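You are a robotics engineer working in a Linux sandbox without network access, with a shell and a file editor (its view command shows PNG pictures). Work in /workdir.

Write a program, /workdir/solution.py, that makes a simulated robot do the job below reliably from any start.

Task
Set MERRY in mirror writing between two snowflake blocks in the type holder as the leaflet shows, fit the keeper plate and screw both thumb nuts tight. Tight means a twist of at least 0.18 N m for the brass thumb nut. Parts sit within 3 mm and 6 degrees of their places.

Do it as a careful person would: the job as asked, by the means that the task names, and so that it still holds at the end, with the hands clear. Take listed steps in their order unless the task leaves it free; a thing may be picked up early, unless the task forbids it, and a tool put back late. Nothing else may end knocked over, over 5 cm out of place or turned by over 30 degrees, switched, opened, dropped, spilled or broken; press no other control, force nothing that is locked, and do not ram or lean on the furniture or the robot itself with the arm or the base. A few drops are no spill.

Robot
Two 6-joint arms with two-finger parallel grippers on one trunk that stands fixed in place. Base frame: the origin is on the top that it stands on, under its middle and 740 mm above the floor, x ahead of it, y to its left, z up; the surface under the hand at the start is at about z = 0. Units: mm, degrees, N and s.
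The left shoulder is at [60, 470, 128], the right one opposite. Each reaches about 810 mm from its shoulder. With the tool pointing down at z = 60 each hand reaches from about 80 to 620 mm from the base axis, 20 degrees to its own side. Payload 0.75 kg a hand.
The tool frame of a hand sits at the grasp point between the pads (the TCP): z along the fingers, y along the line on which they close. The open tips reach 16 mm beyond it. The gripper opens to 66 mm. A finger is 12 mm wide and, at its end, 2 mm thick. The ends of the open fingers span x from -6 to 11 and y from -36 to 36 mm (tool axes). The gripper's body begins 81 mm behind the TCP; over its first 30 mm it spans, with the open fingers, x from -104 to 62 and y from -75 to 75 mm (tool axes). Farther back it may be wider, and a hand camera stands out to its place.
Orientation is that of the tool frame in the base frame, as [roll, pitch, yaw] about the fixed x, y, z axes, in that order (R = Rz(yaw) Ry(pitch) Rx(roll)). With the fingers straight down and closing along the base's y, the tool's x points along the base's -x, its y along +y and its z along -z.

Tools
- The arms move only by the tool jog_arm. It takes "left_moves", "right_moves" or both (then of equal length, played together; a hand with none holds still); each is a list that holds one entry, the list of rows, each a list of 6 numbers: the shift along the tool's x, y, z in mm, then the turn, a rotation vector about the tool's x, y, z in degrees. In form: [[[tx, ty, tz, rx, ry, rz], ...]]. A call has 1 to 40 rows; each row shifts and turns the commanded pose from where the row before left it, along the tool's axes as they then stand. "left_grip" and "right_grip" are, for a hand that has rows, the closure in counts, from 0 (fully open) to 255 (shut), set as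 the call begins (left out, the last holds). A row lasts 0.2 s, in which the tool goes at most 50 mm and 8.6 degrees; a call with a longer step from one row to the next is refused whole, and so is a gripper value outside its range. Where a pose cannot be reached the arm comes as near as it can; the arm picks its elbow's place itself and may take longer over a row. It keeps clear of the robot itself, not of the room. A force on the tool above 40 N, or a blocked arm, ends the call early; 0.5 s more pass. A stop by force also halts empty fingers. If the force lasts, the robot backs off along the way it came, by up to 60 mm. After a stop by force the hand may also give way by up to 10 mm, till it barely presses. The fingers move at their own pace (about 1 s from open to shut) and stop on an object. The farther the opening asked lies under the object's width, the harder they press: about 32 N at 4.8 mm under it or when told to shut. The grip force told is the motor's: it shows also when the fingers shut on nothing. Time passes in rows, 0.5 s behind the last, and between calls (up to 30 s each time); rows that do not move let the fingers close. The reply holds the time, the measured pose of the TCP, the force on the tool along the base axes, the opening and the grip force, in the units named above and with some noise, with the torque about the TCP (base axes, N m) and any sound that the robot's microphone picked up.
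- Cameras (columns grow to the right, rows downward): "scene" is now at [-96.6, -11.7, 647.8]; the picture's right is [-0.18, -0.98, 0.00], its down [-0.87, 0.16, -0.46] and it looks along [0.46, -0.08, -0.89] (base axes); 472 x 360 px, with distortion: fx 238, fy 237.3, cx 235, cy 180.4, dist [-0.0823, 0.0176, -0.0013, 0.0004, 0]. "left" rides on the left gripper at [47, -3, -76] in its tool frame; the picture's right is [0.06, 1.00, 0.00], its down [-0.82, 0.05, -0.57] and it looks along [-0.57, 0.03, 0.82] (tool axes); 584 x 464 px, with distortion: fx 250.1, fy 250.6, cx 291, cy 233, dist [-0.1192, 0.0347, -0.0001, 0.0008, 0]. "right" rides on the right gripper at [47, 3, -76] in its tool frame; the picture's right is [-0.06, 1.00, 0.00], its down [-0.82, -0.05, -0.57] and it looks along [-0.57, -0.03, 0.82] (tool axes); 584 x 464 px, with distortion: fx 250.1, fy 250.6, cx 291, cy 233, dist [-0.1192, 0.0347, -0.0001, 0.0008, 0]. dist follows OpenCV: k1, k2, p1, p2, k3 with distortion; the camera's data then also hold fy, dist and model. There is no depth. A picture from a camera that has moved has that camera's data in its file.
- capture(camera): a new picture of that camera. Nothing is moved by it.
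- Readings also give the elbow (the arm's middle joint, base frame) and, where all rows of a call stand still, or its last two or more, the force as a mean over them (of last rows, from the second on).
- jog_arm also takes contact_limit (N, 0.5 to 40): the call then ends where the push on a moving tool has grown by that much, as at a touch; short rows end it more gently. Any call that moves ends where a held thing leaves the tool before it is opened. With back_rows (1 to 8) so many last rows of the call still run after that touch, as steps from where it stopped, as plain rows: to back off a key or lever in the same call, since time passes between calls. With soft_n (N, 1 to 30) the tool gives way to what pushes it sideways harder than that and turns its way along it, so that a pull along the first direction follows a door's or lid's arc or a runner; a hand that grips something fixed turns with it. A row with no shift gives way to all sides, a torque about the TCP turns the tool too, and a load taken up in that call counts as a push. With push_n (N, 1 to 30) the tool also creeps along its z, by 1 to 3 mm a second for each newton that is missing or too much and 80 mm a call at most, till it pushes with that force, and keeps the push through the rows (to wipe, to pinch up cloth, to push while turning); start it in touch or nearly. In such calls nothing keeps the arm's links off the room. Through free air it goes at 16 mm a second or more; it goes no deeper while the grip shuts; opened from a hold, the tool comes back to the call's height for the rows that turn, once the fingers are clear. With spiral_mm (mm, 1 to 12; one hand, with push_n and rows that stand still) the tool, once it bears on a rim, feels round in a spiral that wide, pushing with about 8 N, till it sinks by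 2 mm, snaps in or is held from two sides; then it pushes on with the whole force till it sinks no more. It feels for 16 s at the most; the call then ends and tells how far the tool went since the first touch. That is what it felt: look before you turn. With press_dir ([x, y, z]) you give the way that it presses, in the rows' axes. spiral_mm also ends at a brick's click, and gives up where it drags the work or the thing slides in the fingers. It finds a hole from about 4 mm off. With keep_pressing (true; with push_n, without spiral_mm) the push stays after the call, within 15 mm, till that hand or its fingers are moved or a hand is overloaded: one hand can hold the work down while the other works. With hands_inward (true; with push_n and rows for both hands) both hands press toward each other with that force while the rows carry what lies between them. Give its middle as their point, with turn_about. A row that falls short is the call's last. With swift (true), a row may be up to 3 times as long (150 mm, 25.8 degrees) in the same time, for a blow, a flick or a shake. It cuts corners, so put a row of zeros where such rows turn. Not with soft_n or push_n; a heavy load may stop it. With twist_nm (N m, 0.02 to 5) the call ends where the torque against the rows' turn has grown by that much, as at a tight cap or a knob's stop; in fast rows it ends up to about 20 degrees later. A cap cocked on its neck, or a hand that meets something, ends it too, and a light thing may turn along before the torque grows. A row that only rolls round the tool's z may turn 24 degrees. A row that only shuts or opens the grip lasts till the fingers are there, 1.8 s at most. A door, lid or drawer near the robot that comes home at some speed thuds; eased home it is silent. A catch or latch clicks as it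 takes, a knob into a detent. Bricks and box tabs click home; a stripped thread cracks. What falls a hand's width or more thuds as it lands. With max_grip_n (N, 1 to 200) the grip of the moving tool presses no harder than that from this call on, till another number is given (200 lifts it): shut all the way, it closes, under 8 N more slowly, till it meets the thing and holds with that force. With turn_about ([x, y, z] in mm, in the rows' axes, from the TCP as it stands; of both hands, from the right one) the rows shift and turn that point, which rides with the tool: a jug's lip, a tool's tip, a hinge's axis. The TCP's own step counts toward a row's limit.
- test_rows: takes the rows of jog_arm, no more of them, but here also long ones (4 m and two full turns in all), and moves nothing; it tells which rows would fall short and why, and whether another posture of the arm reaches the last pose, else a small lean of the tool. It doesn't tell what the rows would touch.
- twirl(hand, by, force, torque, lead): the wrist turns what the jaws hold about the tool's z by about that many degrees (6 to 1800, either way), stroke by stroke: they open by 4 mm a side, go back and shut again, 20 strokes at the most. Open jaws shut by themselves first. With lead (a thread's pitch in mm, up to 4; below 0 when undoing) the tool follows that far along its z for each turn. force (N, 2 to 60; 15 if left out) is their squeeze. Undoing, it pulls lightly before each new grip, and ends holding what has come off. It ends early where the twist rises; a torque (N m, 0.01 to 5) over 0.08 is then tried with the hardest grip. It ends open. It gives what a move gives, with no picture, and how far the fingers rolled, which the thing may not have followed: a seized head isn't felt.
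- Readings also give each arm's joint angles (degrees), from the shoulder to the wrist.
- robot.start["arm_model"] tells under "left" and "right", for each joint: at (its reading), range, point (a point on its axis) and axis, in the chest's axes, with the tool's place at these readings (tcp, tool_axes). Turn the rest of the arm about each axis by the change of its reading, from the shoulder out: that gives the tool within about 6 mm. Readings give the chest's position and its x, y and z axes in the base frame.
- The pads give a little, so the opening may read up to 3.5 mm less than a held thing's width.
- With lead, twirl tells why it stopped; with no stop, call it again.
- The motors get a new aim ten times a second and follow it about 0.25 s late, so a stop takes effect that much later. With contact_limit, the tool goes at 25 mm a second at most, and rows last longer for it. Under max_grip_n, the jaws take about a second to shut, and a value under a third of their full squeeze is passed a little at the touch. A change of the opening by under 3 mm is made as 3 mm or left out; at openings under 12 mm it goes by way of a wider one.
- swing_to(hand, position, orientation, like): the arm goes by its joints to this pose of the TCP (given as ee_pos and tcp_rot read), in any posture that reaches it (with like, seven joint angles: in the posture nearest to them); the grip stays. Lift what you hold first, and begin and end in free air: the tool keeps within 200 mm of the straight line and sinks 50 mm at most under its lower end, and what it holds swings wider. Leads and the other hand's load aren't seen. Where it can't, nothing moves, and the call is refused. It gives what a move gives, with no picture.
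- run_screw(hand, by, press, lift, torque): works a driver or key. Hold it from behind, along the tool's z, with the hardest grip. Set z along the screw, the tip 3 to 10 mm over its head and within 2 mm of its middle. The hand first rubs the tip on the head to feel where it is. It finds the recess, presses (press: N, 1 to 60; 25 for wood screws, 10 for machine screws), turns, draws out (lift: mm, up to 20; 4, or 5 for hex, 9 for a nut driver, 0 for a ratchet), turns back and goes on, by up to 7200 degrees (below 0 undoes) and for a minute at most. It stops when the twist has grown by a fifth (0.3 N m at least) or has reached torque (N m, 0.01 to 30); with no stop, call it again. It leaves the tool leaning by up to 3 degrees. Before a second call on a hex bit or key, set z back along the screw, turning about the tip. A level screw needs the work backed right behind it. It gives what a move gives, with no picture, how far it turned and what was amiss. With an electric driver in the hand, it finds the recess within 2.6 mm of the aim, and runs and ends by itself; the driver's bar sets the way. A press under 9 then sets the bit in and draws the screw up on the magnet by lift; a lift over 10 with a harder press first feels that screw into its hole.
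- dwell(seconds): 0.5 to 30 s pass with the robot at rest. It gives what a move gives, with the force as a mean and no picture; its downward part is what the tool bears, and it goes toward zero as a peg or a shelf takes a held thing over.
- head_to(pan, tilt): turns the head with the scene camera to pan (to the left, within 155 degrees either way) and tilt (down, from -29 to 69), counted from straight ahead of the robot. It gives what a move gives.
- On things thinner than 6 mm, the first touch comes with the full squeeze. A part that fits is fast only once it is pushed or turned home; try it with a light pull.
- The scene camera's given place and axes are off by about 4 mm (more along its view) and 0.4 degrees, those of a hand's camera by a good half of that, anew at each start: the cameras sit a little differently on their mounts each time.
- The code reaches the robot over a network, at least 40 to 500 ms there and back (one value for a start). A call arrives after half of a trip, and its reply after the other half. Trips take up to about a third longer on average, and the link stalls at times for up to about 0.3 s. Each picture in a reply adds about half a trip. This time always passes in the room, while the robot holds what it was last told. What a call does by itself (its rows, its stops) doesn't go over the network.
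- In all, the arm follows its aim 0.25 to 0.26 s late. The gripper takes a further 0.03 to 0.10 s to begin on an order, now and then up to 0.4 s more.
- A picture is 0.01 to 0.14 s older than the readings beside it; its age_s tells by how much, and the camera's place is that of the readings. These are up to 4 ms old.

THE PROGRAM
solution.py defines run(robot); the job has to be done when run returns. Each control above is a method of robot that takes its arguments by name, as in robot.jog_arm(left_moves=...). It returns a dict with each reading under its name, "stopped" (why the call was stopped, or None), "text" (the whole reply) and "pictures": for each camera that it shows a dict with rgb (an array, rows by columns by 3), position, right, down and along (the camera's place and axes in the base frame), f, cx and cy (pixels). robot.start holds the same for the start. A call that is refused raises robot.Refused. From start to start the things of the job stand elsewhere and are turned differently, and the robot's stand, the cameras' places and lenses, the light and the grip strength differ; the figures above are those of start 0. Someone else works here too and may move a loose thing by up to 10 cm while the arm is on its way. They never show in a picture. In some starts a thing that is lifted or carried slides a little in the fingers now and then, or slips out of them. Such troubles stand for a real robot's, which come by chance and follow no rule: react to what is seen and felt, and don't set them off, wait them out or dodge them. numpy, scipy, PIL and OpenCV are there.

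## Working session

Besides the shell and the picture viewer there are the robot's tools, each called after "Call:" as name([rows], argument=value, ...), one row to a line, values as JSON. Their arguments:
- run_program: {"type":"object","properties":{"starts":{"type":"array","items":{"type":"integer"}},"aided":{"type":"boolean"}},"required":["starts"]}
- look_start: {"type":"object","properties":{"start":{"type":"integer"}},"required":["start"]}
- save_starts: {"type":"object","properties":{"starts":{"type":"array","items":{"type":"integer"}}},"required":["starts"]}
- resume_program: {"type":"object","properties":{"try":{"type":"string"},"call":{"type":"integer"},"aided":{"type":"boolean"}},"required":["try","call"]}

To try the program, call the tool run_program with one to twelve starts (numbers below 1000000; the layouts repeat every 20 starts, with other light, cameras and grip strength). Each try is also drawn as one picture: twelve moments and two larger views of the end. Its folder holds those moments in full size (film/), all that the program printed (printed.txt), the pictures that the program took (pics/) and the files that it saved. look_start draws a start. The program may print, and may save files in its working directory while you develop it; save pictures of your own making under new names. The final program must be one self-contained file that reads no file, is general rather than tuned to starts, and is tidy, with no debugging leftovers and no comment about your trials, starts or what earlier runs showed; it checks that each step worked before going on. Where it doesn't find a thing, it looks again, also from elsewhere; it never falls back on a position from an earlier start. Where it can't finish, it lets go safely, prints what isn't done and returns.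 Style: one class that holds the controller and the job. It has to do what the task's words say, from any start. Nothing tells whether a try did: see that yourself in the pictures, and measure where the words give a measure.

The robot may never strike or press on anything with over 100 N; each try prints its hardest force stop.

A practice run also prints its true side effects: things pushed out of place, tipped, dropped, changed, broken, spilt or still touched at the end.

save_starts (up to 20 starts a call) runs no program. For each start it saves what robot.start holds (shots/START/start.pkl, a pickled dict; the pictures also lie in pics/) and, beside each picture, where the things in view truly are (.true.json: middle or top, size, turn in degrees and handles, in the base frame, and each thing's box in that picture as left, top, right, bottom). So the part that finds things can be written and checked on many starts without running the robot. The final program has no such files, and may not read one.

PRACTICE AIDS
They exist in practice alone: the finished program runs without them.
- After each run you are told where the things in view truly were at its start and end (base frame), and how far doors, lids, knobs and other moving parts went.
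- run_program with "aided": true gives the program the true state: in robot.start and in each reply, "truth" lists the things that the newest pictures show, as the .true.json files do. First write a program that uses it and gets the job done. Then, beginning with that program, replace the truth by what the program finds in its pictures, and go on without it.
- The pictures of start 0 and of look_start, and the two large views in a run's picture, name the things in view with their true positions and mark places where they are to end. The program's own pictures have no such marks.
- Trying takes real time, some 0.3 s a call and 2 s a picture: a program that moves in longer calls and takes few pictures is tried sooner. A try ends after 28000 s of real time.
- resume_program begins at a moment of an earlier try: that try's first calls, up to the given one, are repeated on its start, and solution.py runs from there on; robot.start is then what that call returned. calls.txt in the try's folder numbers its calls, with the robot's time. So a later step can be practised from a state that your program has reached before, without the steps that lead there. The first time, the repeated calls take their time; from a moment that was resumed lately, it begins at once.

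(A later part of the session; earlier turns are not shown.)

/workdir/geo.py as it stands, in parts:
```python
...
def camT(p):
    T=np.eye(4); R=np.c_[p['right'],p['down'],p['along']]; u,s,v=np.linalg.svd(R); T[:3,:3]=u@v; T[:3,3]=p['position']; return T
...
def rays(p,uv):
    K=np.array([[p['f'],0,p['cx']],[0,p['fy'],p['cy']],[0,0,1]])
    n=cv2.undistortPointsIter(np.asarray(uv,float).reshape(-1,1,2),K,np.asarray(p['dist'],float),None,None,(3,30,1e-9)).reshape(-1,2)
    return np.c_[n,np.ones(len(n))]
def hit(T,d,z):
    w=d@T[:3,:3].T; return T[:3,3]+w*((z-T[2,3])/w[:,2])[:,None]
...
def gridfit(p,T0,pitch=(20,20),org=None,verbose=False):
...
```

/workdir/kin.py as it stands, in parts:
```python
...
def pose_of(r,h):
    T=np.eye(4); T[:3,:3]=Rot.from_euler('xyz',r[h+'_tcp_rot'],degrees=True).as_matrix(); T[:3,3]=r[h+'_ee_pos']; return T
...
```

Call:
run_program(starts=[2,5,8,12,13,14], aided=true)

```text
start 2: the program ran to its end; ended at 79 s after 56 calls; force stops 0; side effects: none; picture: runs/005_start2/film.png
truly, at the start (base frame, mm): snowflake type block middle [291.0, 158.0, 20.0], turned -131.0 degrees; letter m type block middle [176.0, 214.0, 20.0], turned 123.0 degrees; letter e type block middle [350.0, 200.0, 20.0], turned -90.0 degrees; letter r type block middle [164.0, 96.0, 20.0], turned -90.0 degrees; letter r type block middle [350.0, 148.0, 20.0], turned -90.0 degrees; letter y type block middle [226.0, 200.0, 20.0], turned -90.0 degrees; snowflake type block middle [178.0, 142.0, 20.0], turned 17.0 degrees; keeper plate middle [355.0, -100.0, 23.0], turned -90.0 degrees; brass thumb nut middle [280.0, -275.0, 16.0], turned -90.0 degrees; brass thumb nut middle [210.0, -275.0, 16.0], turned -90.0 degrees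; letter n type block middle [288.0, 200.0, 20.0], turned -90.0 degrees; iron type holder middle [250.0, -60.0, 26.0], turned -90.0 degrees; letter l type block middle [226.0, 148.0, 20.0], turned -90.0 degrees; type project board middle [250.0, -60.0, 10.0], turned -90.0 degrees; leaflet middle [519.0, 9.0, 133.0], turned -88.0 degrees
truly, at the end (base frame, mm): snowflake type block middle [291.0, 158.0, 20.0], turned -131.0 degrees; letter m type block middle [176.0, 214.0, 20.0], turned 123.0 degrees; letter e type block middle [350.0, 200.0, 20.0], turned -90.0 degrees; letter r type block middle [164.0, 96.0, 20.0], turned -90.0 degrees; letter r type block middle [350.0, 148.0, 20.0], turned -90.0 degrees; letter y type block middle [226.0, 200.0, 20.0], turned -90.0 degrees; snowflake type block middle [178.0, 142.0, 20.0], turned 17.0 degrees; keeper plate middle [355.0, -100.0, 23.0], turned -90.0 degrees; brass thumb nut middle [280.0, -275.0, 16.0], turned -90.0 degrees; brass thumb nut middle [210.0, -275.0, 16.0], turned -90.0 degrees; iron type holder middle [250.0, -60.0, 26.0], turned -90.0 degrees; type project board middle [250.0, -60.0, 10.0], turned -90.0 degrees; letter n type block middle [288.0, 200.0, 20.0], turned -90.0 degrees; leaflet middle [519.0, 9.0, 133.0], turned -88.0 degrees; letter l type block middle [226.0, 148.0, 20.0], turned -90.0 degrees

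start 5: the program ran to its end; ended at 62 s after 56 calls; force stops 0; side effects: none; picture: runs/005_start5/film.png
truly, at the start (base frame, mm): snowflake type block middle [288.0, 148.0, 20.0], turned -90.0 degrees; letter m type block middle [164.0, 200.0, 20.0], turned -90.0 degrees; letter e type block middle [350.0, 200.0, 20.0], turned -90.0 degrees; letter r type block middle [164.0, 96.0, 20.0], turned -90.0 degrees; letter r type block middle [350.0, 148.0, 20.0], turned -90.0 degrees; letter y type block middle [226.0, 200.0, 20.0], turned -90.0 degrees; snowflake type block middle [164.0, 148.0, 20.0], turned -90.0 degrees; keeper plate middle [355.0, -100.0, 23.0], turned -90.0 degrees; brass thumb nut middle [280.0, -275.0, 16.0], turned -90.0 degrees; brass thumb nut middle [210.0, -275.0, 16.0], turned -90.0 degrees; iron type holder middle [250.0, -60.0, 26.0], turned -90.0 degrees; type project board middle [250.0, -60.0, 10.0], turned -90.0 degrees; letter n type block middle [288.0, 200.0, 20.0], turned -90.0 degrees; leaflet middle [524.0, 16.0, 133.0], turned -91.0 degrees; letter l type block middle [226.0, 148.0, 20.0], turned -90.0 degrees
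truly, at the end (base frame, mm): snowflake type block middle [288.0, 148.0, 20.0], turned -90.0 degrees; letter m type block middle [164.0, 200.0, 20.0], turned -90.0 degrees; letter e type block middle [350.0, 200.0, 20.0], turned -90.0 degrees; letter r type block middle [164.0, 96.0, 20.0], turned -90.0 degrees; letter r type block middle [350.0, 148.0, 20.0], turned -90.0 degrees; letter y type block middle [226.0, 200.0, 20.0], turned -90.0 degrees; snowflake type block middle [164.0, 148.0, 20.0], turned -90.0 degrees; keeper plate middle [355.0, -100.0, 23.0], turned -90.0 degrees; brass thumb nut middle [280.0, -275.0, 16.0], turned -90.0 degrees; brass thumb nut middle [210.0, -275.0, 16.0], turned -90.0 degrees; iron type holder middle [250.0, -60.0, 26.0], turned -90.0 degrees; type project board middle [250.0, -60.0, 10.0], turned -90.0 degrees; letter n type block middle [288.0, 200.0, 20.0], turned -90.0 degrees; leaflet middle [524.0, 16.0, 133.0], turned -91.0 degrees; letter l type block middle [226.0, 148.0, 20.0], turned -90.0 degrees

start 8: the program ran to its end; ended at 75 s after 56 calls; force stops 0; side effects: none; picture: runs/005_start8/film.png
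truly, at the start (base frame, mm): snowflake type block middle [288.0, 148.0, 20.0], turned -90.0 degrees; letter m type block middle [164.0, 200.0, 20.0], turned -90.0 degrees; letter e type block middle [350.0, 200.0, 20.0], turned -90.0 degrees; letter r type block middle [164.0, 96.0, 20.0], turned -90.0 degrees; letter r type block middle [350.0, 148.0, 20.0], turned -90.0 degrees; letter y type block middle [226.0, 200.0, 20.0], turned -90.0 degrees; snowflake type block middle [182.0, 151.0, 20.0], turned -175.0 degrees; keeper plate middle [355.0, -100.0, 23.0], turned -90.0 degrees; brass thumb nut middle [280.0, -275.0, 16.0], turned -90.0 degrees; brass thumb nut middle [210.0, -275.0, 16.0], turned -90.0 degrees; letter n type block middle [288.0, 200.0, 20.0], turned -90.0 degrees; leaflet middle [528.0, -123.0, 133.0], turned -93.0 degrees; iron type holder middle [250.0, -60.0, 26.0], turned -90.0 degrees; type project board middle [250.0, -60.0, 10.0], turned -90.0 degrees; letter l type block middle [226.0, 148.0, 20.0], turned -90.0 degrees
truly, at the end (base frame, mm): snowflake type block middle [288.0, 148.0, 20.0], turned -90.0 degrees; letter m type block middle [164.0, 200.0, 20.0], turned -90.0 degrees; letter e type block middle [350.0, 200.0, 20.0], turned -90.0 degrees; letter r type block middle [164.0, 96.0, 20.0], turned -90.0 degrees; letter r type block middle [350.0, 148.0, 20.0], turned -90.0 degrees; letter y type block middle [226.0, 200.0, 20.0], turned -90.0 degrees; snowflake type block middle [182.0, 151.0, 20.0], turned -175.0 degrees; keeper plate middle [355.0, -100.0, 23.0], turned -90.0 degrees; brass thumb nut middle [201.0, -322.0, 16.0], turned -86.0 degrees; brass thumb nut middle [210.0, -275.0, 16.0], turned -90.0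 degrees; iron type holder middle [250.0, -60.0, 26.0], turned -90.0 degrees; type project board middle [250.0, -60.0, 10.0], turned -90.0 degrees; leaflet middle [528.0, -123.0, 133.0], turned -93.0 degrees; letter n type block middle [288.0, 200.0, 20.0], turned -90.0 degrees; letter l type block middle [226.0, 148.0, 20.0], turned -90.0 degrees

start 12: the program ran to its end; ended at 67 s after 56 calls; force stops 0; side effects: none; picture: runs/005_start12/film.png
truly, at the start (base frame, mm): snowflake type block middle [277.0, 151.0, 20.0], turned 24.0 degrees; letter m type block middle [162.0, 184.0, 20.0], turned -94.0 degrees; letter e type block middle [350.0, 200.0, 20.0], turned -90.0 degrees; letter r type block middle [164.0, 96.0, 20.0], turned -90.0 degrees; letter r type block middle [350.0, 148.0, 20.0], turned -90.0 degrees; letter y type block middle [226.0, 200.0, 20.0], turned -90.0 degrees; snowflake type block middle [164.0, 148.0, 20.0], turned -90.0 degrees; keeper plate middle [355.0, -100.0, 23.0], turned -90.0 degrees; brass thumb nut middle [280.0, -275.0, 16.0], turned -90.0 degrees; brass thumb nut middle [210.0, -275.0, 16.0], turned -90.0 degrees; leaflet middle [530.0, -43.0, 133.0], turned -90.0 degrees; iron type holder middle [250.0, -60.0, 26.0], turned -90.0 degrees; type project board middle [250.0, -60.0, 10.0], turned -90.0 degrees; letter n type block middle [288.0, 200.0, 20.0], turned -90.0 degrees; letter l type block middle [226.0, 148.0, 20.0], turned -90.0 degrees
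truly, at the end (base frame, mm): snowflake type block middle [277.0, 151.0, 20.0], turned 24.0 degrees; letter m type block middle [162.0, 184.0, 20.0], turned -94.0 degrees; letter e type block middle [350.0, 200.0, 20.0], turned -90.0 degrees; letter r type block middle [164.0, 96.0, 20.0], turned -90.0 degrees; letter r type block middle [350.0, 148.0, 20.0], turned -90.0 degrees; letter y type block middle [226.0, 200.0, 20.0], turned -90.0 degrees; snowflake type block middle [164.0, 148.0, 20.0], turned -90.0 degrees; keeper plate middle [355.0, -100.0, 23.0], turned -90.0 degrees; brass thumb nut middle [280.0, -275.0, 16.0], turned -90.0 degrees; brass thumb nut middle [210.0, -275.0, 16.0], turned -90.0 degrees; iron type holder middle [250.0, -60.0, 26.0], turned -90.0 degrees; type project board middle [250.0, -60.0, 10.0], turned -90.0 degrees; leaflet middle [530.0, -43.0, 133.0], turned -90.0 degrees; letter n type block middle [288.0, 200.0, 20.0], turned -90.0 degrees; letter l type block middle [226.0, 148.0, 20.0], turned -90.0 degrees

start 13: the program ran to its end; ended at 79 s after 56 calls; force stops 0; side effects: none; picture: runs/005_start13/film.png
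truly, at the start (base frame, mm): snowflake type block middle [288.0, 148.0, 20.0], turned -90.0 degrees; letter m type block middle [164.0, 200.0, 20.0], turned -90.0 degrees; letter e type block middle [337.0, 209.0, 20.0], turned -30.0 degrees; letter r type block middle [164.0, 96.0, 20.0], turned -90.0 degrees; letter r type block middle [350.0, 148.0, 20.0], turned -90.0 degrees; letter y type block middle [226.0, 200.0, 20.0], turned -90.0 degrees; snowflake type block middle [164.0, 148.0, 20.0], turned -90.0 degrees; keeper plate middle [355.0, -100.0, 23.0], turned -90.0 degrees; brass thumb nut middle [280.0, -275.0, 16.0], turned -90.0 degrees; brass thumb nut middle [210.0, -275.0, 16.0], turned -90.0 degrees; letter n type block middle [288.0, 200.0, 20.0], turned -90.0 degrees; iron type holder middle [250.0, -60.0, 26.0], turned -90.0 degrees; type project board middle [250.0, -60.0, 10.0], turned -90.0 degrees; letter l type block middle [226.0, 148.0, 20.0], turned -90.0 degrees; leaflet middle [523.0, -135.0, 133.0], turned -93.0 degrees
truly, at the end (base frame, mm): snowflake type block middle [329.0, 85.0, 20.0], turned -89.0 degrees; letter m type block middle [164.0, 200.0, 20.0], turned -90.0 degrees; letter e type block middle [337.0, 209.0, 20.0], turned -30.0 degrees; letter r type block middle [164.0, 96.0, 20.0], turned -90.0 degrees; letter r type block middle [350.0, 148.0, 20.0], turned -90.0 degrees; letter y type block middle [226.0, 200.0, 20.0], turned -90.0 degrees; snowflake type block middle [164.0, 148.0, 20.0], turned -90.0 degrees; keeper plate middle [355.0, -100.0, 23.0], turned -90.0 degrees; brass thumb nut middle [280.0, -275.0, 16.0], turned -90.0 degrees; brass thumb nut middle [210.0, -275.0, 16.0], turned -90.0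 degrees; iron type holder middle [250.0, -60.0, 26.0], turned -90.0 degrees; type project board middle [250.0, -60.0, 10.0], turned -90.0 degrees; leaflet middle [523.0, -135.0, 133.0], turned -93.0 degrees; letter l type block middle [226.0, 148.0, 20.0], turned -90.0 degrees; letter n type block middle [288.0, 200.0, 20.0], turned -90.0 degrees

start 14: the program ran to its end; ended at 70 s after 56 calls; force stops 0; side effects: none; picture: runs/005_start14/film.png
truly, at the start (base frame, mm): snowflake type block middle [370.0, 180.0, 20.0], turned 168.0 degrees; letter m type block middle [264.0, 250.0, 20.0], turned -90.0 degrees; letter e type block middle [450.0, 250.0, 20.0], turned -90.0 degrees; letter r type block middle [264.0, 146.0, 20.0], turned -90.0 degrees; letter r type block middle [430.0, 178.0, 20.0], turned -91.0 degrees; letter y type block middle [326.0, 250.0, 20.0], turned -90.0 degrees; snowflake type block middle [264.0, 198.0, 20.0], turned -90.0 degrees; keeper plate middle [455.0, -50.0, 23.0], turned -90.0 degrees; brass thumb nut middle [380.0, -225.0, 16.0], turned -90.0 degrees; brass thumb nut middle [310.0, -225.0, 16.0], turned -90.0 degrees; letter l type block middle [326.0, 198.0, 20.0], turned -90.0 degrees; letter n type block middle [388.0, 250.0, 20.0], turned -90.0 degrees; tin middle [225.0, -605.0, 12.0], turned -90.0 degrees; iron type holder middle [350.0, -10.0, 26.0], turned -90.0 degrees; type project board middle [350.0, -10.0, 10.0], turned -90.0 degrees; snowman middle [130.0, -600.0, 31.0], turned -90.0 degrees
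truly, at the end (base frame, mm): snowflake type block middle [370.0, 180.0, 20.0], turned 167.0 degrees; letter m type block middle [264.0, 250.0, 20.0], turned -90.0 degrees; letter e type block middle [450.0, 250.0, 20.0], turned -90.0 degrees; letter r type block middle [264.0, 146.0, 20.0], turned -90.0 degrees; letter r type block middle [430.0, 178.0, 20.0], turned -92.0 degrees; letter y type block middle [326.0, 250.0, 20.0], turned -90.0 degrees; snowflake type block middle [264.0, 198.0, 20.0], turned -90.0 degrees; keeper plate middle [418.0, -42.0, 17.0], turned -90.0 degrees; brass thumb nut middle [380.0, -225.0, 16.0], turned -90.0 degrees; brass thumb nut middle [310.0, -225.0, 16.0], turned -90.0 degrees; iron type holder middle [350.0, -10.0, 26.0], turned -90.0 degrees; type project board middle [350.0, -10.0, 10.0], turned -90.0 degrees; leaflet middle [627.0, -34.0, 133.0], turned -89.0 degrees; letter n type block middle [388.0, 250.0, 20.0], turned -90.0 degrees; letter l type block middle [326.0, 198.0, 20.0], turned -90.0 degrees
```

```bash
cd /workdir; ls runs; python3 tools.py tmp/a.png 6 0.5 $(ls runs/005_start8/pics/*.png | tail -26)
```

```text
002_start1
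003_start0
004_start0
004_start1
004_start11
005_start12
005_start13
005_start14
005_start2
005_start5
005_start8
```

View /workdir/tmp/a.png

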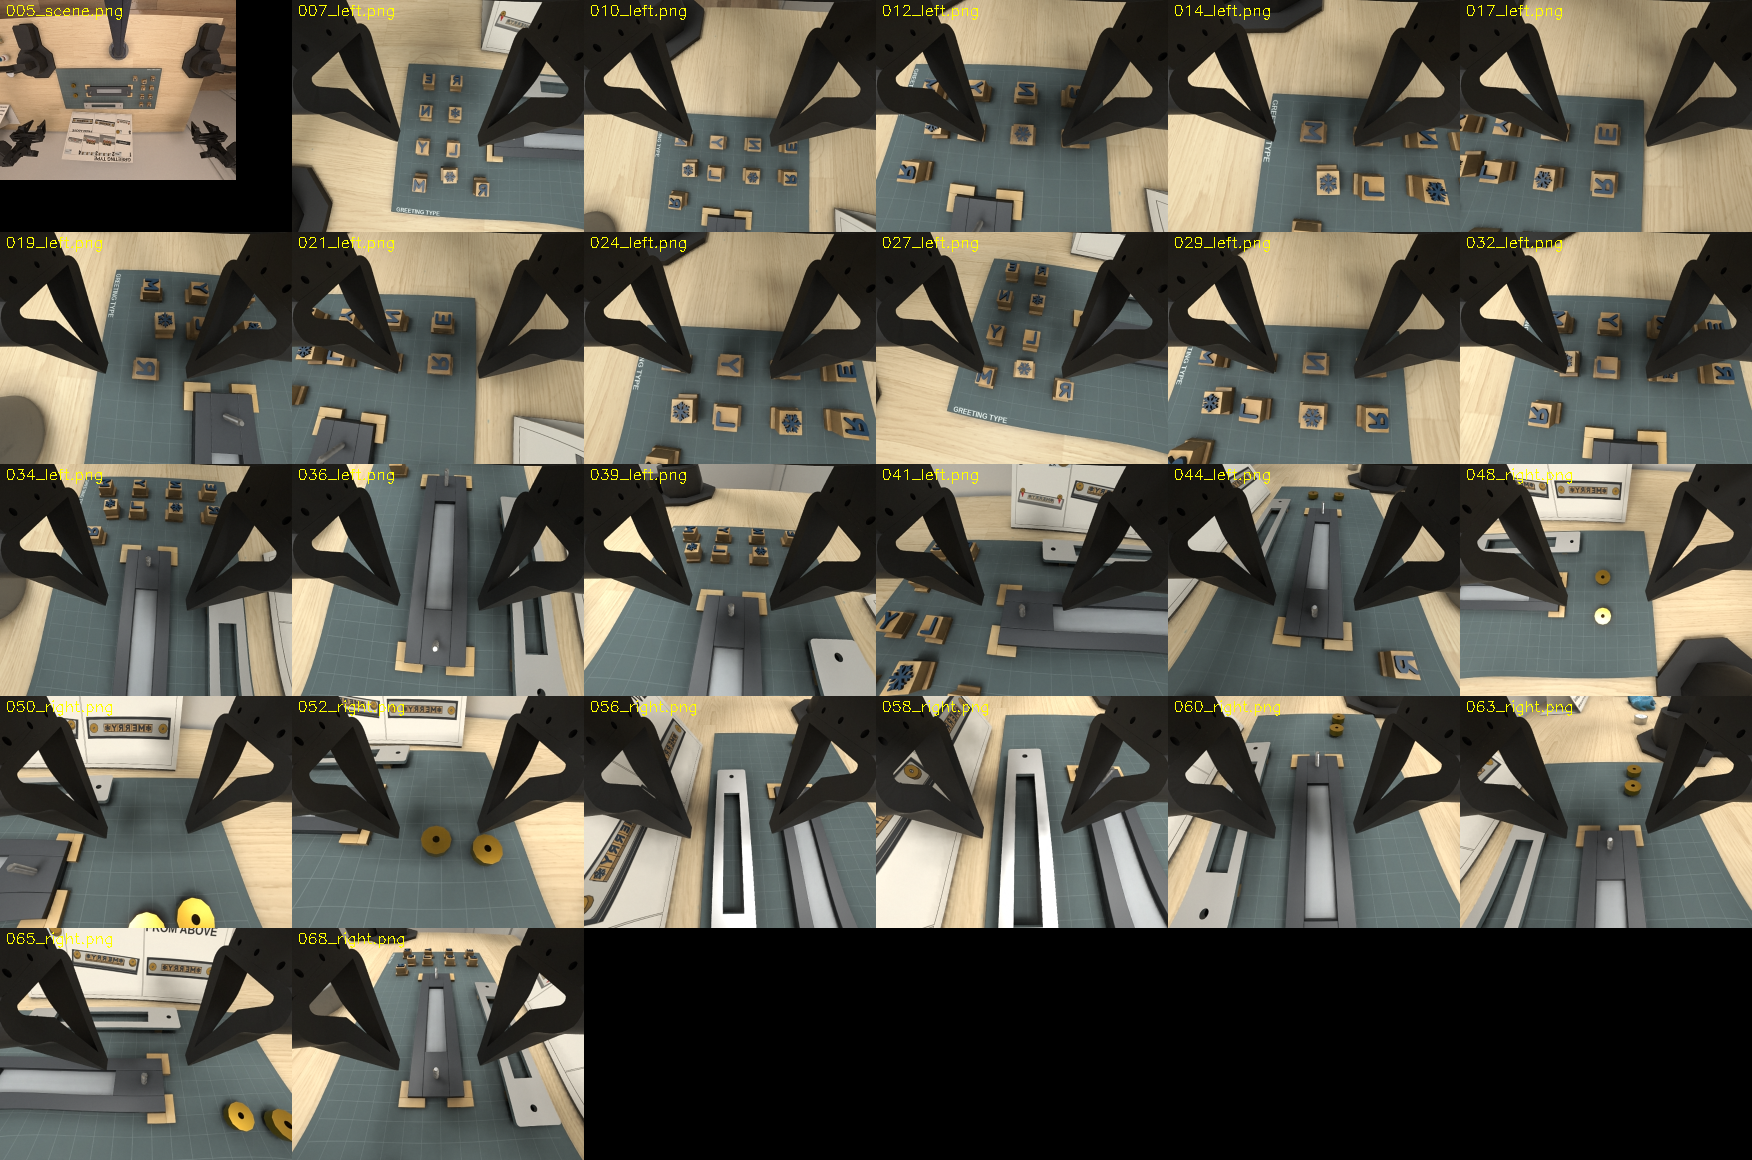

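```bash
cd /workdir; python3 tools.py tmp/a.png 3 1 $(ls runs/005_start14/pics/*.png | tail -9)
```

```text
(no output)
```

View /workdir/tmp/a.png

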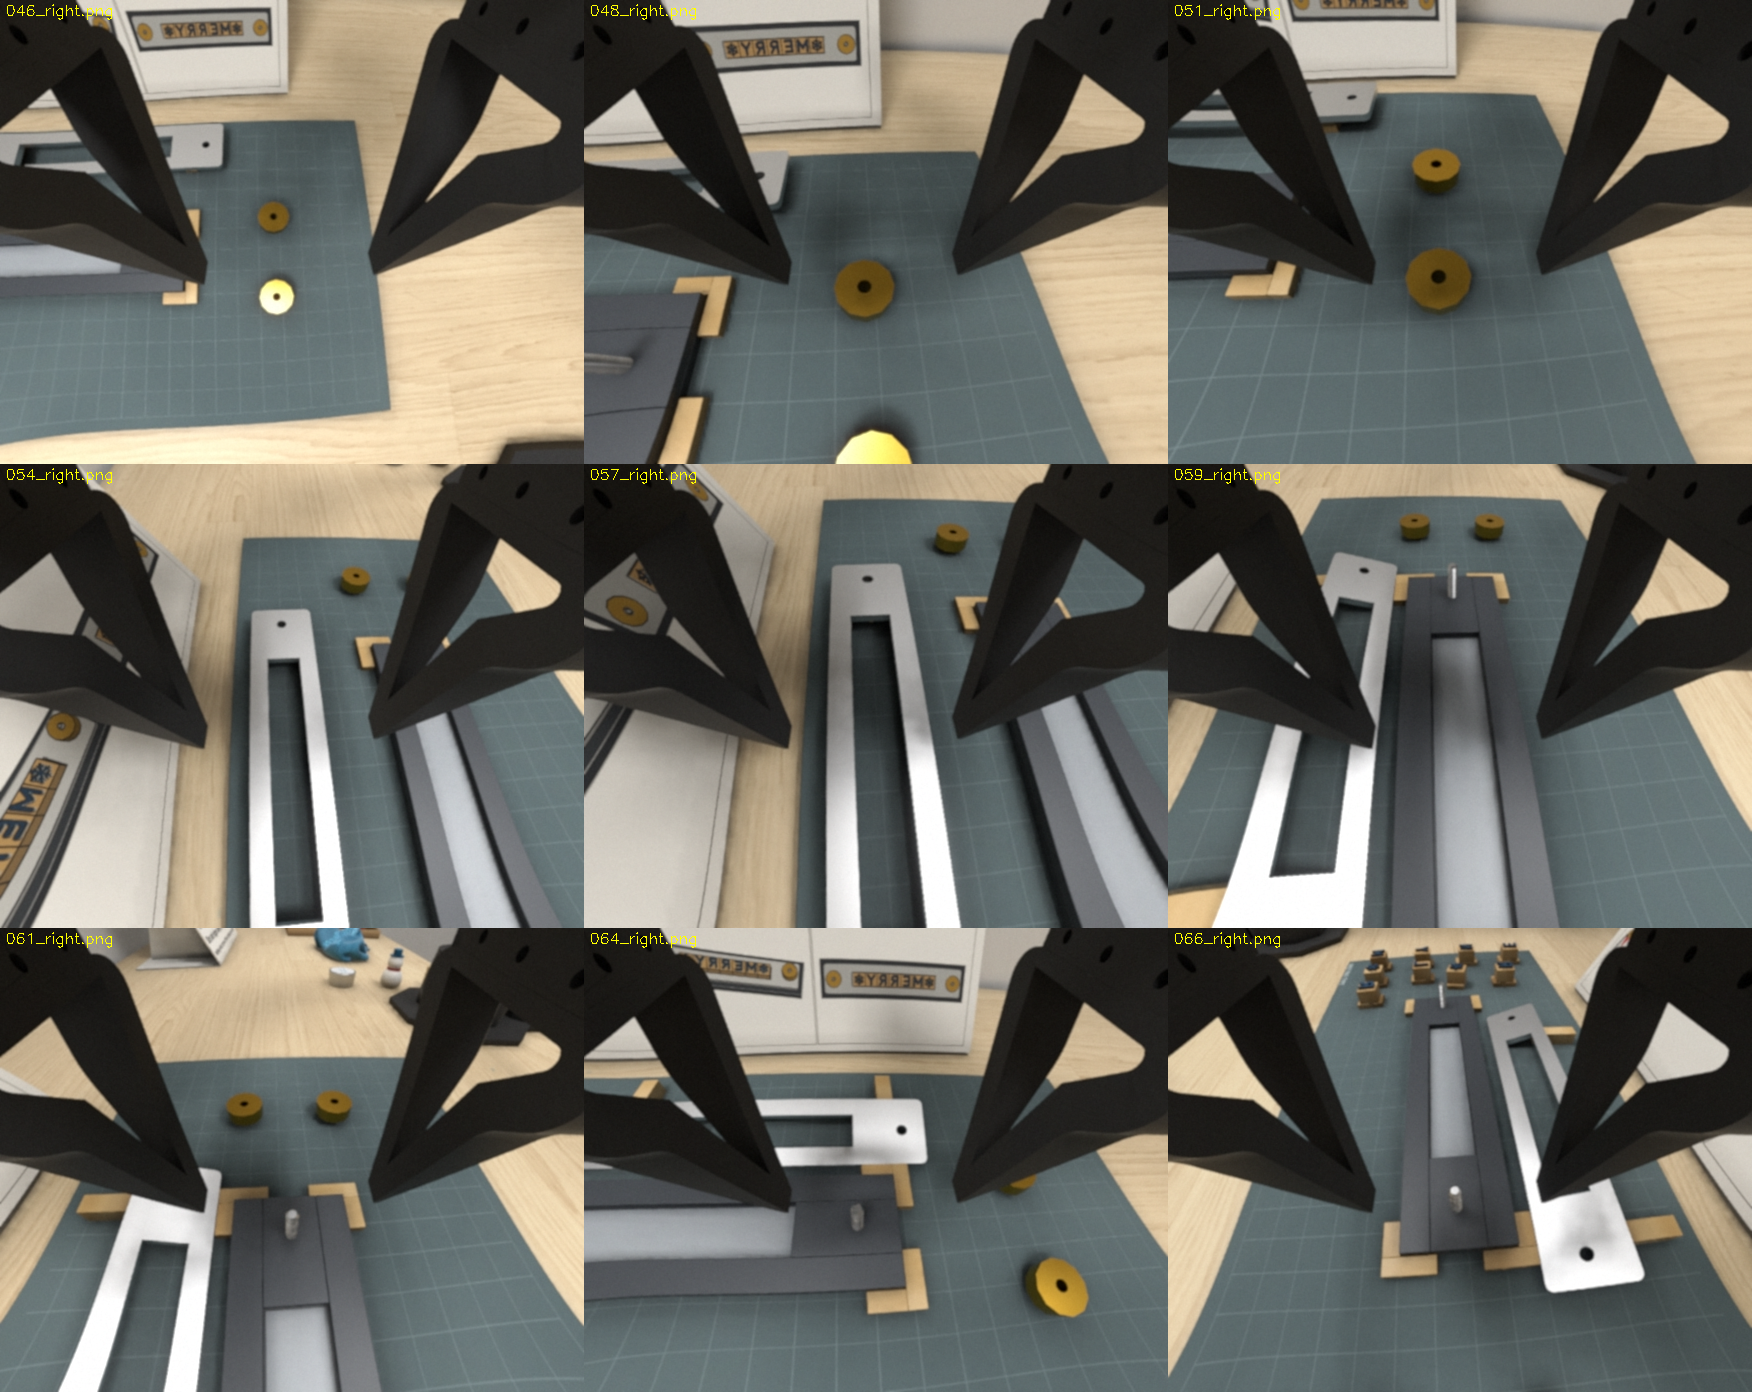

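View /workdir/runs/005_start14/film.png

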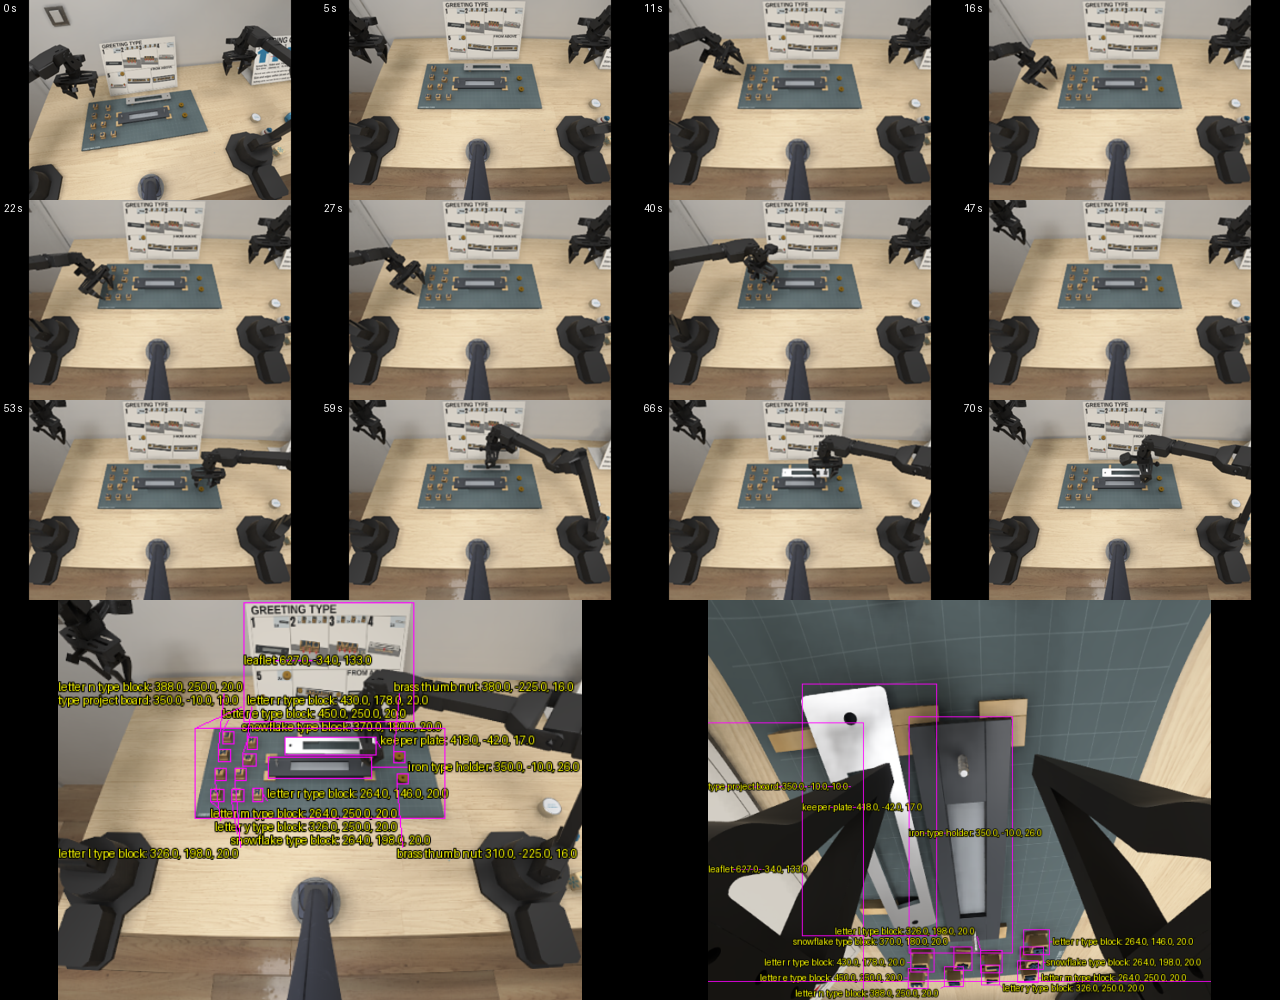

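```bash
cd /workdir; cat > an5.py <<'EOF'
from geo import *; from kin import *; import tools
np.set_printoptions(suppress=True,linewidth=200)
def place(p,T,m):
    v,u=np.mgrid[4:464:6,4:584:6]; v=v.ravel();u=u.ravel()
    d=rays(p,np.c_[u,v]); g=p['rgb'].mean(2); lev=np.median(g[m>0])
    s=np.where(m[v,u]>0,1,np.where(g[v,u]>0.6*lev,-1,0))*((d@T[2,:3])<-0.2)
    A=hit(T,d,8);B=hit(T,d,19.4); best=[]
    for i in range(-2,3):
        for j in range(-2,3):
            o=np.array([i*20,j*20,0]); a=np.abs(A+o); b=np.abs(B+o)
            on=(a[:,0]<145)&(a[:,1]<310)&~((a[:,0]<32)&(a[:,1]<135))&~((b[:,0]<32)&(b[:,1]<135))
            best.append(((s*on).sum(),i,j))
    best.sort(reverse=True); return best
D={}; RES=[]
for s in (2,5,8,12,13,14):
    st,log=pickle.load(open(f'runs/005_start{s}/log.pkl','rb'))
    b=[t for t in json.load(open(f'shots/{s}/pics/000_scene.true.json'))['things'] if 'holder' in t['name']][0]['centre']
    D[s]=[]
    for tag,h,T,r,c in log:
        if not c or h=='scene': continue
        p=c['pictures'][h]; Tr=camT(p); Tr[:2,3]-=b[:2]
        T0=Tr.copy(); T0[0,3]-=4.8
        Tt,m,(uv,d,ax,w,mmpp,res)=gridfit(p,T0); Tt[0,3]+=4.8
        bb=place(p,Tt,m); Tt[:2,3]+=np.array(bb[0][1:])*20
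        X=hit(Tt,d,8); c_=X[np.arange(len(X)),ax]-np.array([4.8,0])[ax]
        k=(np.abs(res)<.6)&(mmpp<0.8); RES.append(np.c_[ax,np.round(c_/20),c_-np.round(c_/20)*20][k])
        M=np.linalg.inv(camT(p))@pose_of(r,h)
        D[s].append((tag,h,p,Tt,r,c['truth'],b))
        if s in(14,12): print(s,tag[:10],h,len(d),np.median(abs(res)).round(2),bb[0][0]-bb[1][0],((Tt@M)[:3,3]-(Tr@M)[:3,3]).round(1),np.degrees(Rot.from_matrix(Tt[:3,:3]@Tr[:3,:3].T).as_rotvec()).round(1),(np.array(r[h+'_ee_pos'])-T[:3,3]).round(1))
pickle.dump(D,open('tmp/D.pkl','wb'))
R=np.vstack(RES)
for a in(0,1): print([(int(k),round(float(R[(R[:,0]==a)&(R[:,1]==k),2].mean()),2)) for k in np.unique(R[R[:,0]==a,1]) if ((R[:,0]==a)&(R[:,1]==k)).sum()>300])
EOF
python3 an5.py
```

```text
12 survey left 4007 0.2 161 [ 1.9 -2.4 -2.3] [-2.3  0.2 -2.1] [-0.4  4.1  0.4]
12 survey90 left 2596 0.18 123 [-0.1  0.5 -1.3] [-0.9 -1.3 -2. ] [ 1.4 -0.3 -3. ]
12 snowflake  left 3747 0.16 245 [ 2.1 -1.6 -1.8] [-1.9 -0.4 -2.1] [-0.2  3.   1.3]
12 letter m t left 3671 0.16 191 [-0.4 -0.4 -1.2] [-1.  -0.9 -2.1] [ 3.   0.8 -4.6]
12 letter e t left 3399 0.15 115 [ 1.   0.7 -2. ] [-0.7 -1.1 -2.1] [-2.8  0.8  1.5]
12 letter r t left 4238 0.16 123 [-0.8 -0.3 -1.1] [-0.9 -0.7 -2.1] [ 2.2  6.1 -7.7]
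12 letter r t left 3653 0.15 176 [ 0.4  0.7 -1.8] [-0.8 -1.1 -2.1] [-1.1  1.7  1.9]
12 letter y t left 4238 0.16 194 [ 0.1 -0.2 -1.3] [-0.8 -1.  -2. ] [ 3.4  0.9 -4. ]
12 snowflake  left 4005 0.15 200 [-0.9 -0.5 -0.9] [-0.8 -0.8 -2.1] [ 1.6  5.1 -0.9]
12 letter n t left 3811 0.17 163 [ 0.6  0.5 -1.7] [-0.8 -1.2 -2.1] [-2.   3.1  1.2]
12 letter l t left 4677 0.14 208 [-0.1 -0.3 -1.3] [-0.9 -0.9 -2. ] [0.8 5.5 0.7]
12 holder left 4214 0.14 117 [-0.8  0.5 -0.7] [-0.8 -0.8 -2.2] [ 1.6  6.3 -0.7]
12 holder left 4883 0.12 107 [-1.2  0.7 -0.4] [-0.8 -0.6 -2.3] [ 2.3  5.7 -1.9]
12 stud left 4082 0.14 88 [-1.2  0.8 -0.4] [-0.8  0.4 -2.4] [ -0.1  -1.4 -13.6]
12 stud left 3870 0.14 62 [ 2.  -2.6 -0.7] [-1.1  0.4 -2.5] [  0.3   2.1 -13.2]
12 stud left 5430 0.16 77 [-2.  -5.9 -0.8] [-0.9  0.8 -2.5] [  0.8   2.8 -12.4]
12 nuts right 4558 0.16 124 [ 1.2 -6.3  0.9] [-4.   0.3 -0.5] [ 1.  -1.6  6.1]
12 nut right 4330 0.15 168 [ 0.1 -5.4 -0.1] [-3.1  0.4 -0.4] [1.6 0.7 6.6]
12 nut right 5454 0.15 97 [ 2.6 -6.6 -0.6] [-3.  -0.2 -0.2] [ 2.2  0.6 -1.5]
12 plate right 2438 0.19 32 [ 3.5 -2.6 -1.9] [-3.3 -0.1 -0.8] [-0.9 -2.5  5.7]
12 plate right 2419 0.19 34 [ 3.4 -2.2 -1.9] [-3.3  0.  -0.5] [1.1 0.2 9.5]
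12 holder right 4135 0.16 49 [ 6.1 -3.4 -2.3] [-3.1 -0.7 -0.6] [ 2.3 -0.4 -9.7]
12 stud right 3609 0.14 88 [ 6.9 -3.6 -0.9] [-3.2 -0.9 -0.6] [ 0.4  3.  -4.4]
12 stud right 4452 0.15 100 [ 3.2 -6.  -1. ] [-3.1 -0.6 -0.6] [ 0.5  0.2 -4.1]
12 stud right 4881 0.15 34 [  5.1 -10.   -0.5] [-3.3 -0.6 -0.7] [ 0.5  0.  -3.7]
14 survey left 4197 0.19 145 [-0.2  2.3  4.1] [ 2.2 -1.2 -0.1] [-0.4  3.   2. ]
14 survey90 left 3105 0.15 123 [-1.9  0.2  2.6] [ 2.1 -0.4 -0.4] [ 1.1 -1.2 -3.6]
14 snowflake  left 5335 0.13 149 [ 0.8 -1.4  4.7] [ 1.7 -1.  -0.6] [-8.4 38.4 21. ]
14 letter m t left 2862 0.11 100 [-3.3  1.   3.8] [ 2.2 -0.3 -0.7] [45.8 75.  18.5]
14 letter e t left 3517 0.11 150 [-2.5 -0.2  2.9] [ 2.2 -0.5 -0.3] [ 16.8 -14.2  21.9]
14 letter r t left 3455 0.13 182 [-2.   1.4  2.9] [ 1.9 -0.9 -0.8] [-5.9 91.6 14. ]
14 letter r t left 4613 0.12 133 [-2.5  0.7  2.9] [ 2.1 -0.8 -0.4] [-16.8   4.2  23.3]
14 letter y t left 3848 0.1 168 [-2.9  0.5  3.7] [ 2.2 -0.4 -0.7] [35.4 44.3 11.3]
14 snowflake  left 3671 0.12 139 [-2.5  1.4  3.4] [ 2.1 -0.6 -0.8] [19.5 85.2 13. ]
14 letter l t left 4736 0.12 229 [-2.6  0.7  3.1] [ 2.1 -0.6 -0.7] [ 8.9 55.5 19.8]
14 letter n t left 4183 0.1 193 [-3.   0.4  3. ] [ 2.2 -0.5 -0.6] [24.8 15.6 20. ]
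14 holder left 4835 0.12 93 [-1.3  0.9  2.5] [ 1.8 -1.3 -0.6] [-67.   66.3  13.2]
14 holder left 5140 0.11 72 [-1.6  0.2  1.9] [ 1.5 -1.7 -0.4] [-128.2   81.2   26.1]
14 stud left 3987 0.14 78 [-0.6 -1.6  3.7] [ 1.5 -1.7 -0.5] [-42.3  51.2  12.2]
14 stud left 5298 0.13 155 [-1.2  3.7  3.6] [ 1.4 -1.6 -0.5] [-41.1  54.9  13.3]
14 stud left 5327 0.14 29 [4.2 3.9 4. ] [ 1.6 -1.4 -0.4] [-40.9  55.3  13.3]
14 nuts right 4834 0.15 142 [-0.4 -5.6  0.3] [-1.5  1.5 -0.1] [-0.5 -2.3  0.3]
14 nut right 4341 0.12 185 [-0.2 -5.7 -1.7] [-1.3  1.5 -0.4] [1.5 0.3 4.5]
14 nut right 5676 0.13 54 [ 0.4 -6.4 -1.5] [-1.4  1.3 -0.4] [ 2.5 -2.3 -6.7]
14 plate right 2686 0.18 35 [-1.  -3.4 -2.5] [-1.5  1.  -0.4] [ 0.1 -3.7 -2. ]
14 plate right 2484 0.19 47 [-0.9 -3.1 -2.4] [-1.4  1.1 -0.3] [ 2.5 -1.1  2.9]
14 holder right 3995 0.14 47 [ 0.1 -4.3 -2.7] [-1.6  0.9 -0.3] [  2.3  -2.5 -21.3]
14 stud right 3980 0.14 73 [ 0.3 -4.3 -1.8] [-1.6  0.8 -0.5] [  0.    2.4 -13.9]
14 stud right 4619 0.12 88 [ 1.1 -6.6 -1.5] [-1.5  1.1 -0.5] [ -0.4  -1.3 -13.7]
14 stud right 4908 0.13 59 [ 2.9 -6.2 -1.5] [-1.8  1.1 -0.5] [ -0.3  -2.4 -12.9]
[(-7, 0.03), (-6, -0.01), (-5, -0.01), (-4, 0.03), (-3, -0.02), (-2, -0.05), (-1, 0.01), (0, 0.01), (1, -0.03), (2, 0.07), (3, -0.04), (4, -0.05), (5, 0.05), (6, -0.0)]
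[(-15, 0.0), (-14, -0.03), (-13, -0.01), (-12, -0.03), (-11, -0.04), (-10, 0.01), (-9, 0.01), (-8, -0.01), (-7, -0.01), (-6, 0.01), (-5, 0.0), (-4, -0.0), (-3, 0.0), (-2, 0.0), (-1, 0.03), (0, -0.0), (1, -0.0), (2, -0.02), (3, -0.02), (4, -0.01), (5, -0.01), (6, -0.03), (7, -0.03), (8, -0.02), (9, -0.02), (10, -0.02), (11, 0.05), (12, -0.02), (13, 0.06), (14, 0.12), (15, 0.06)]
```

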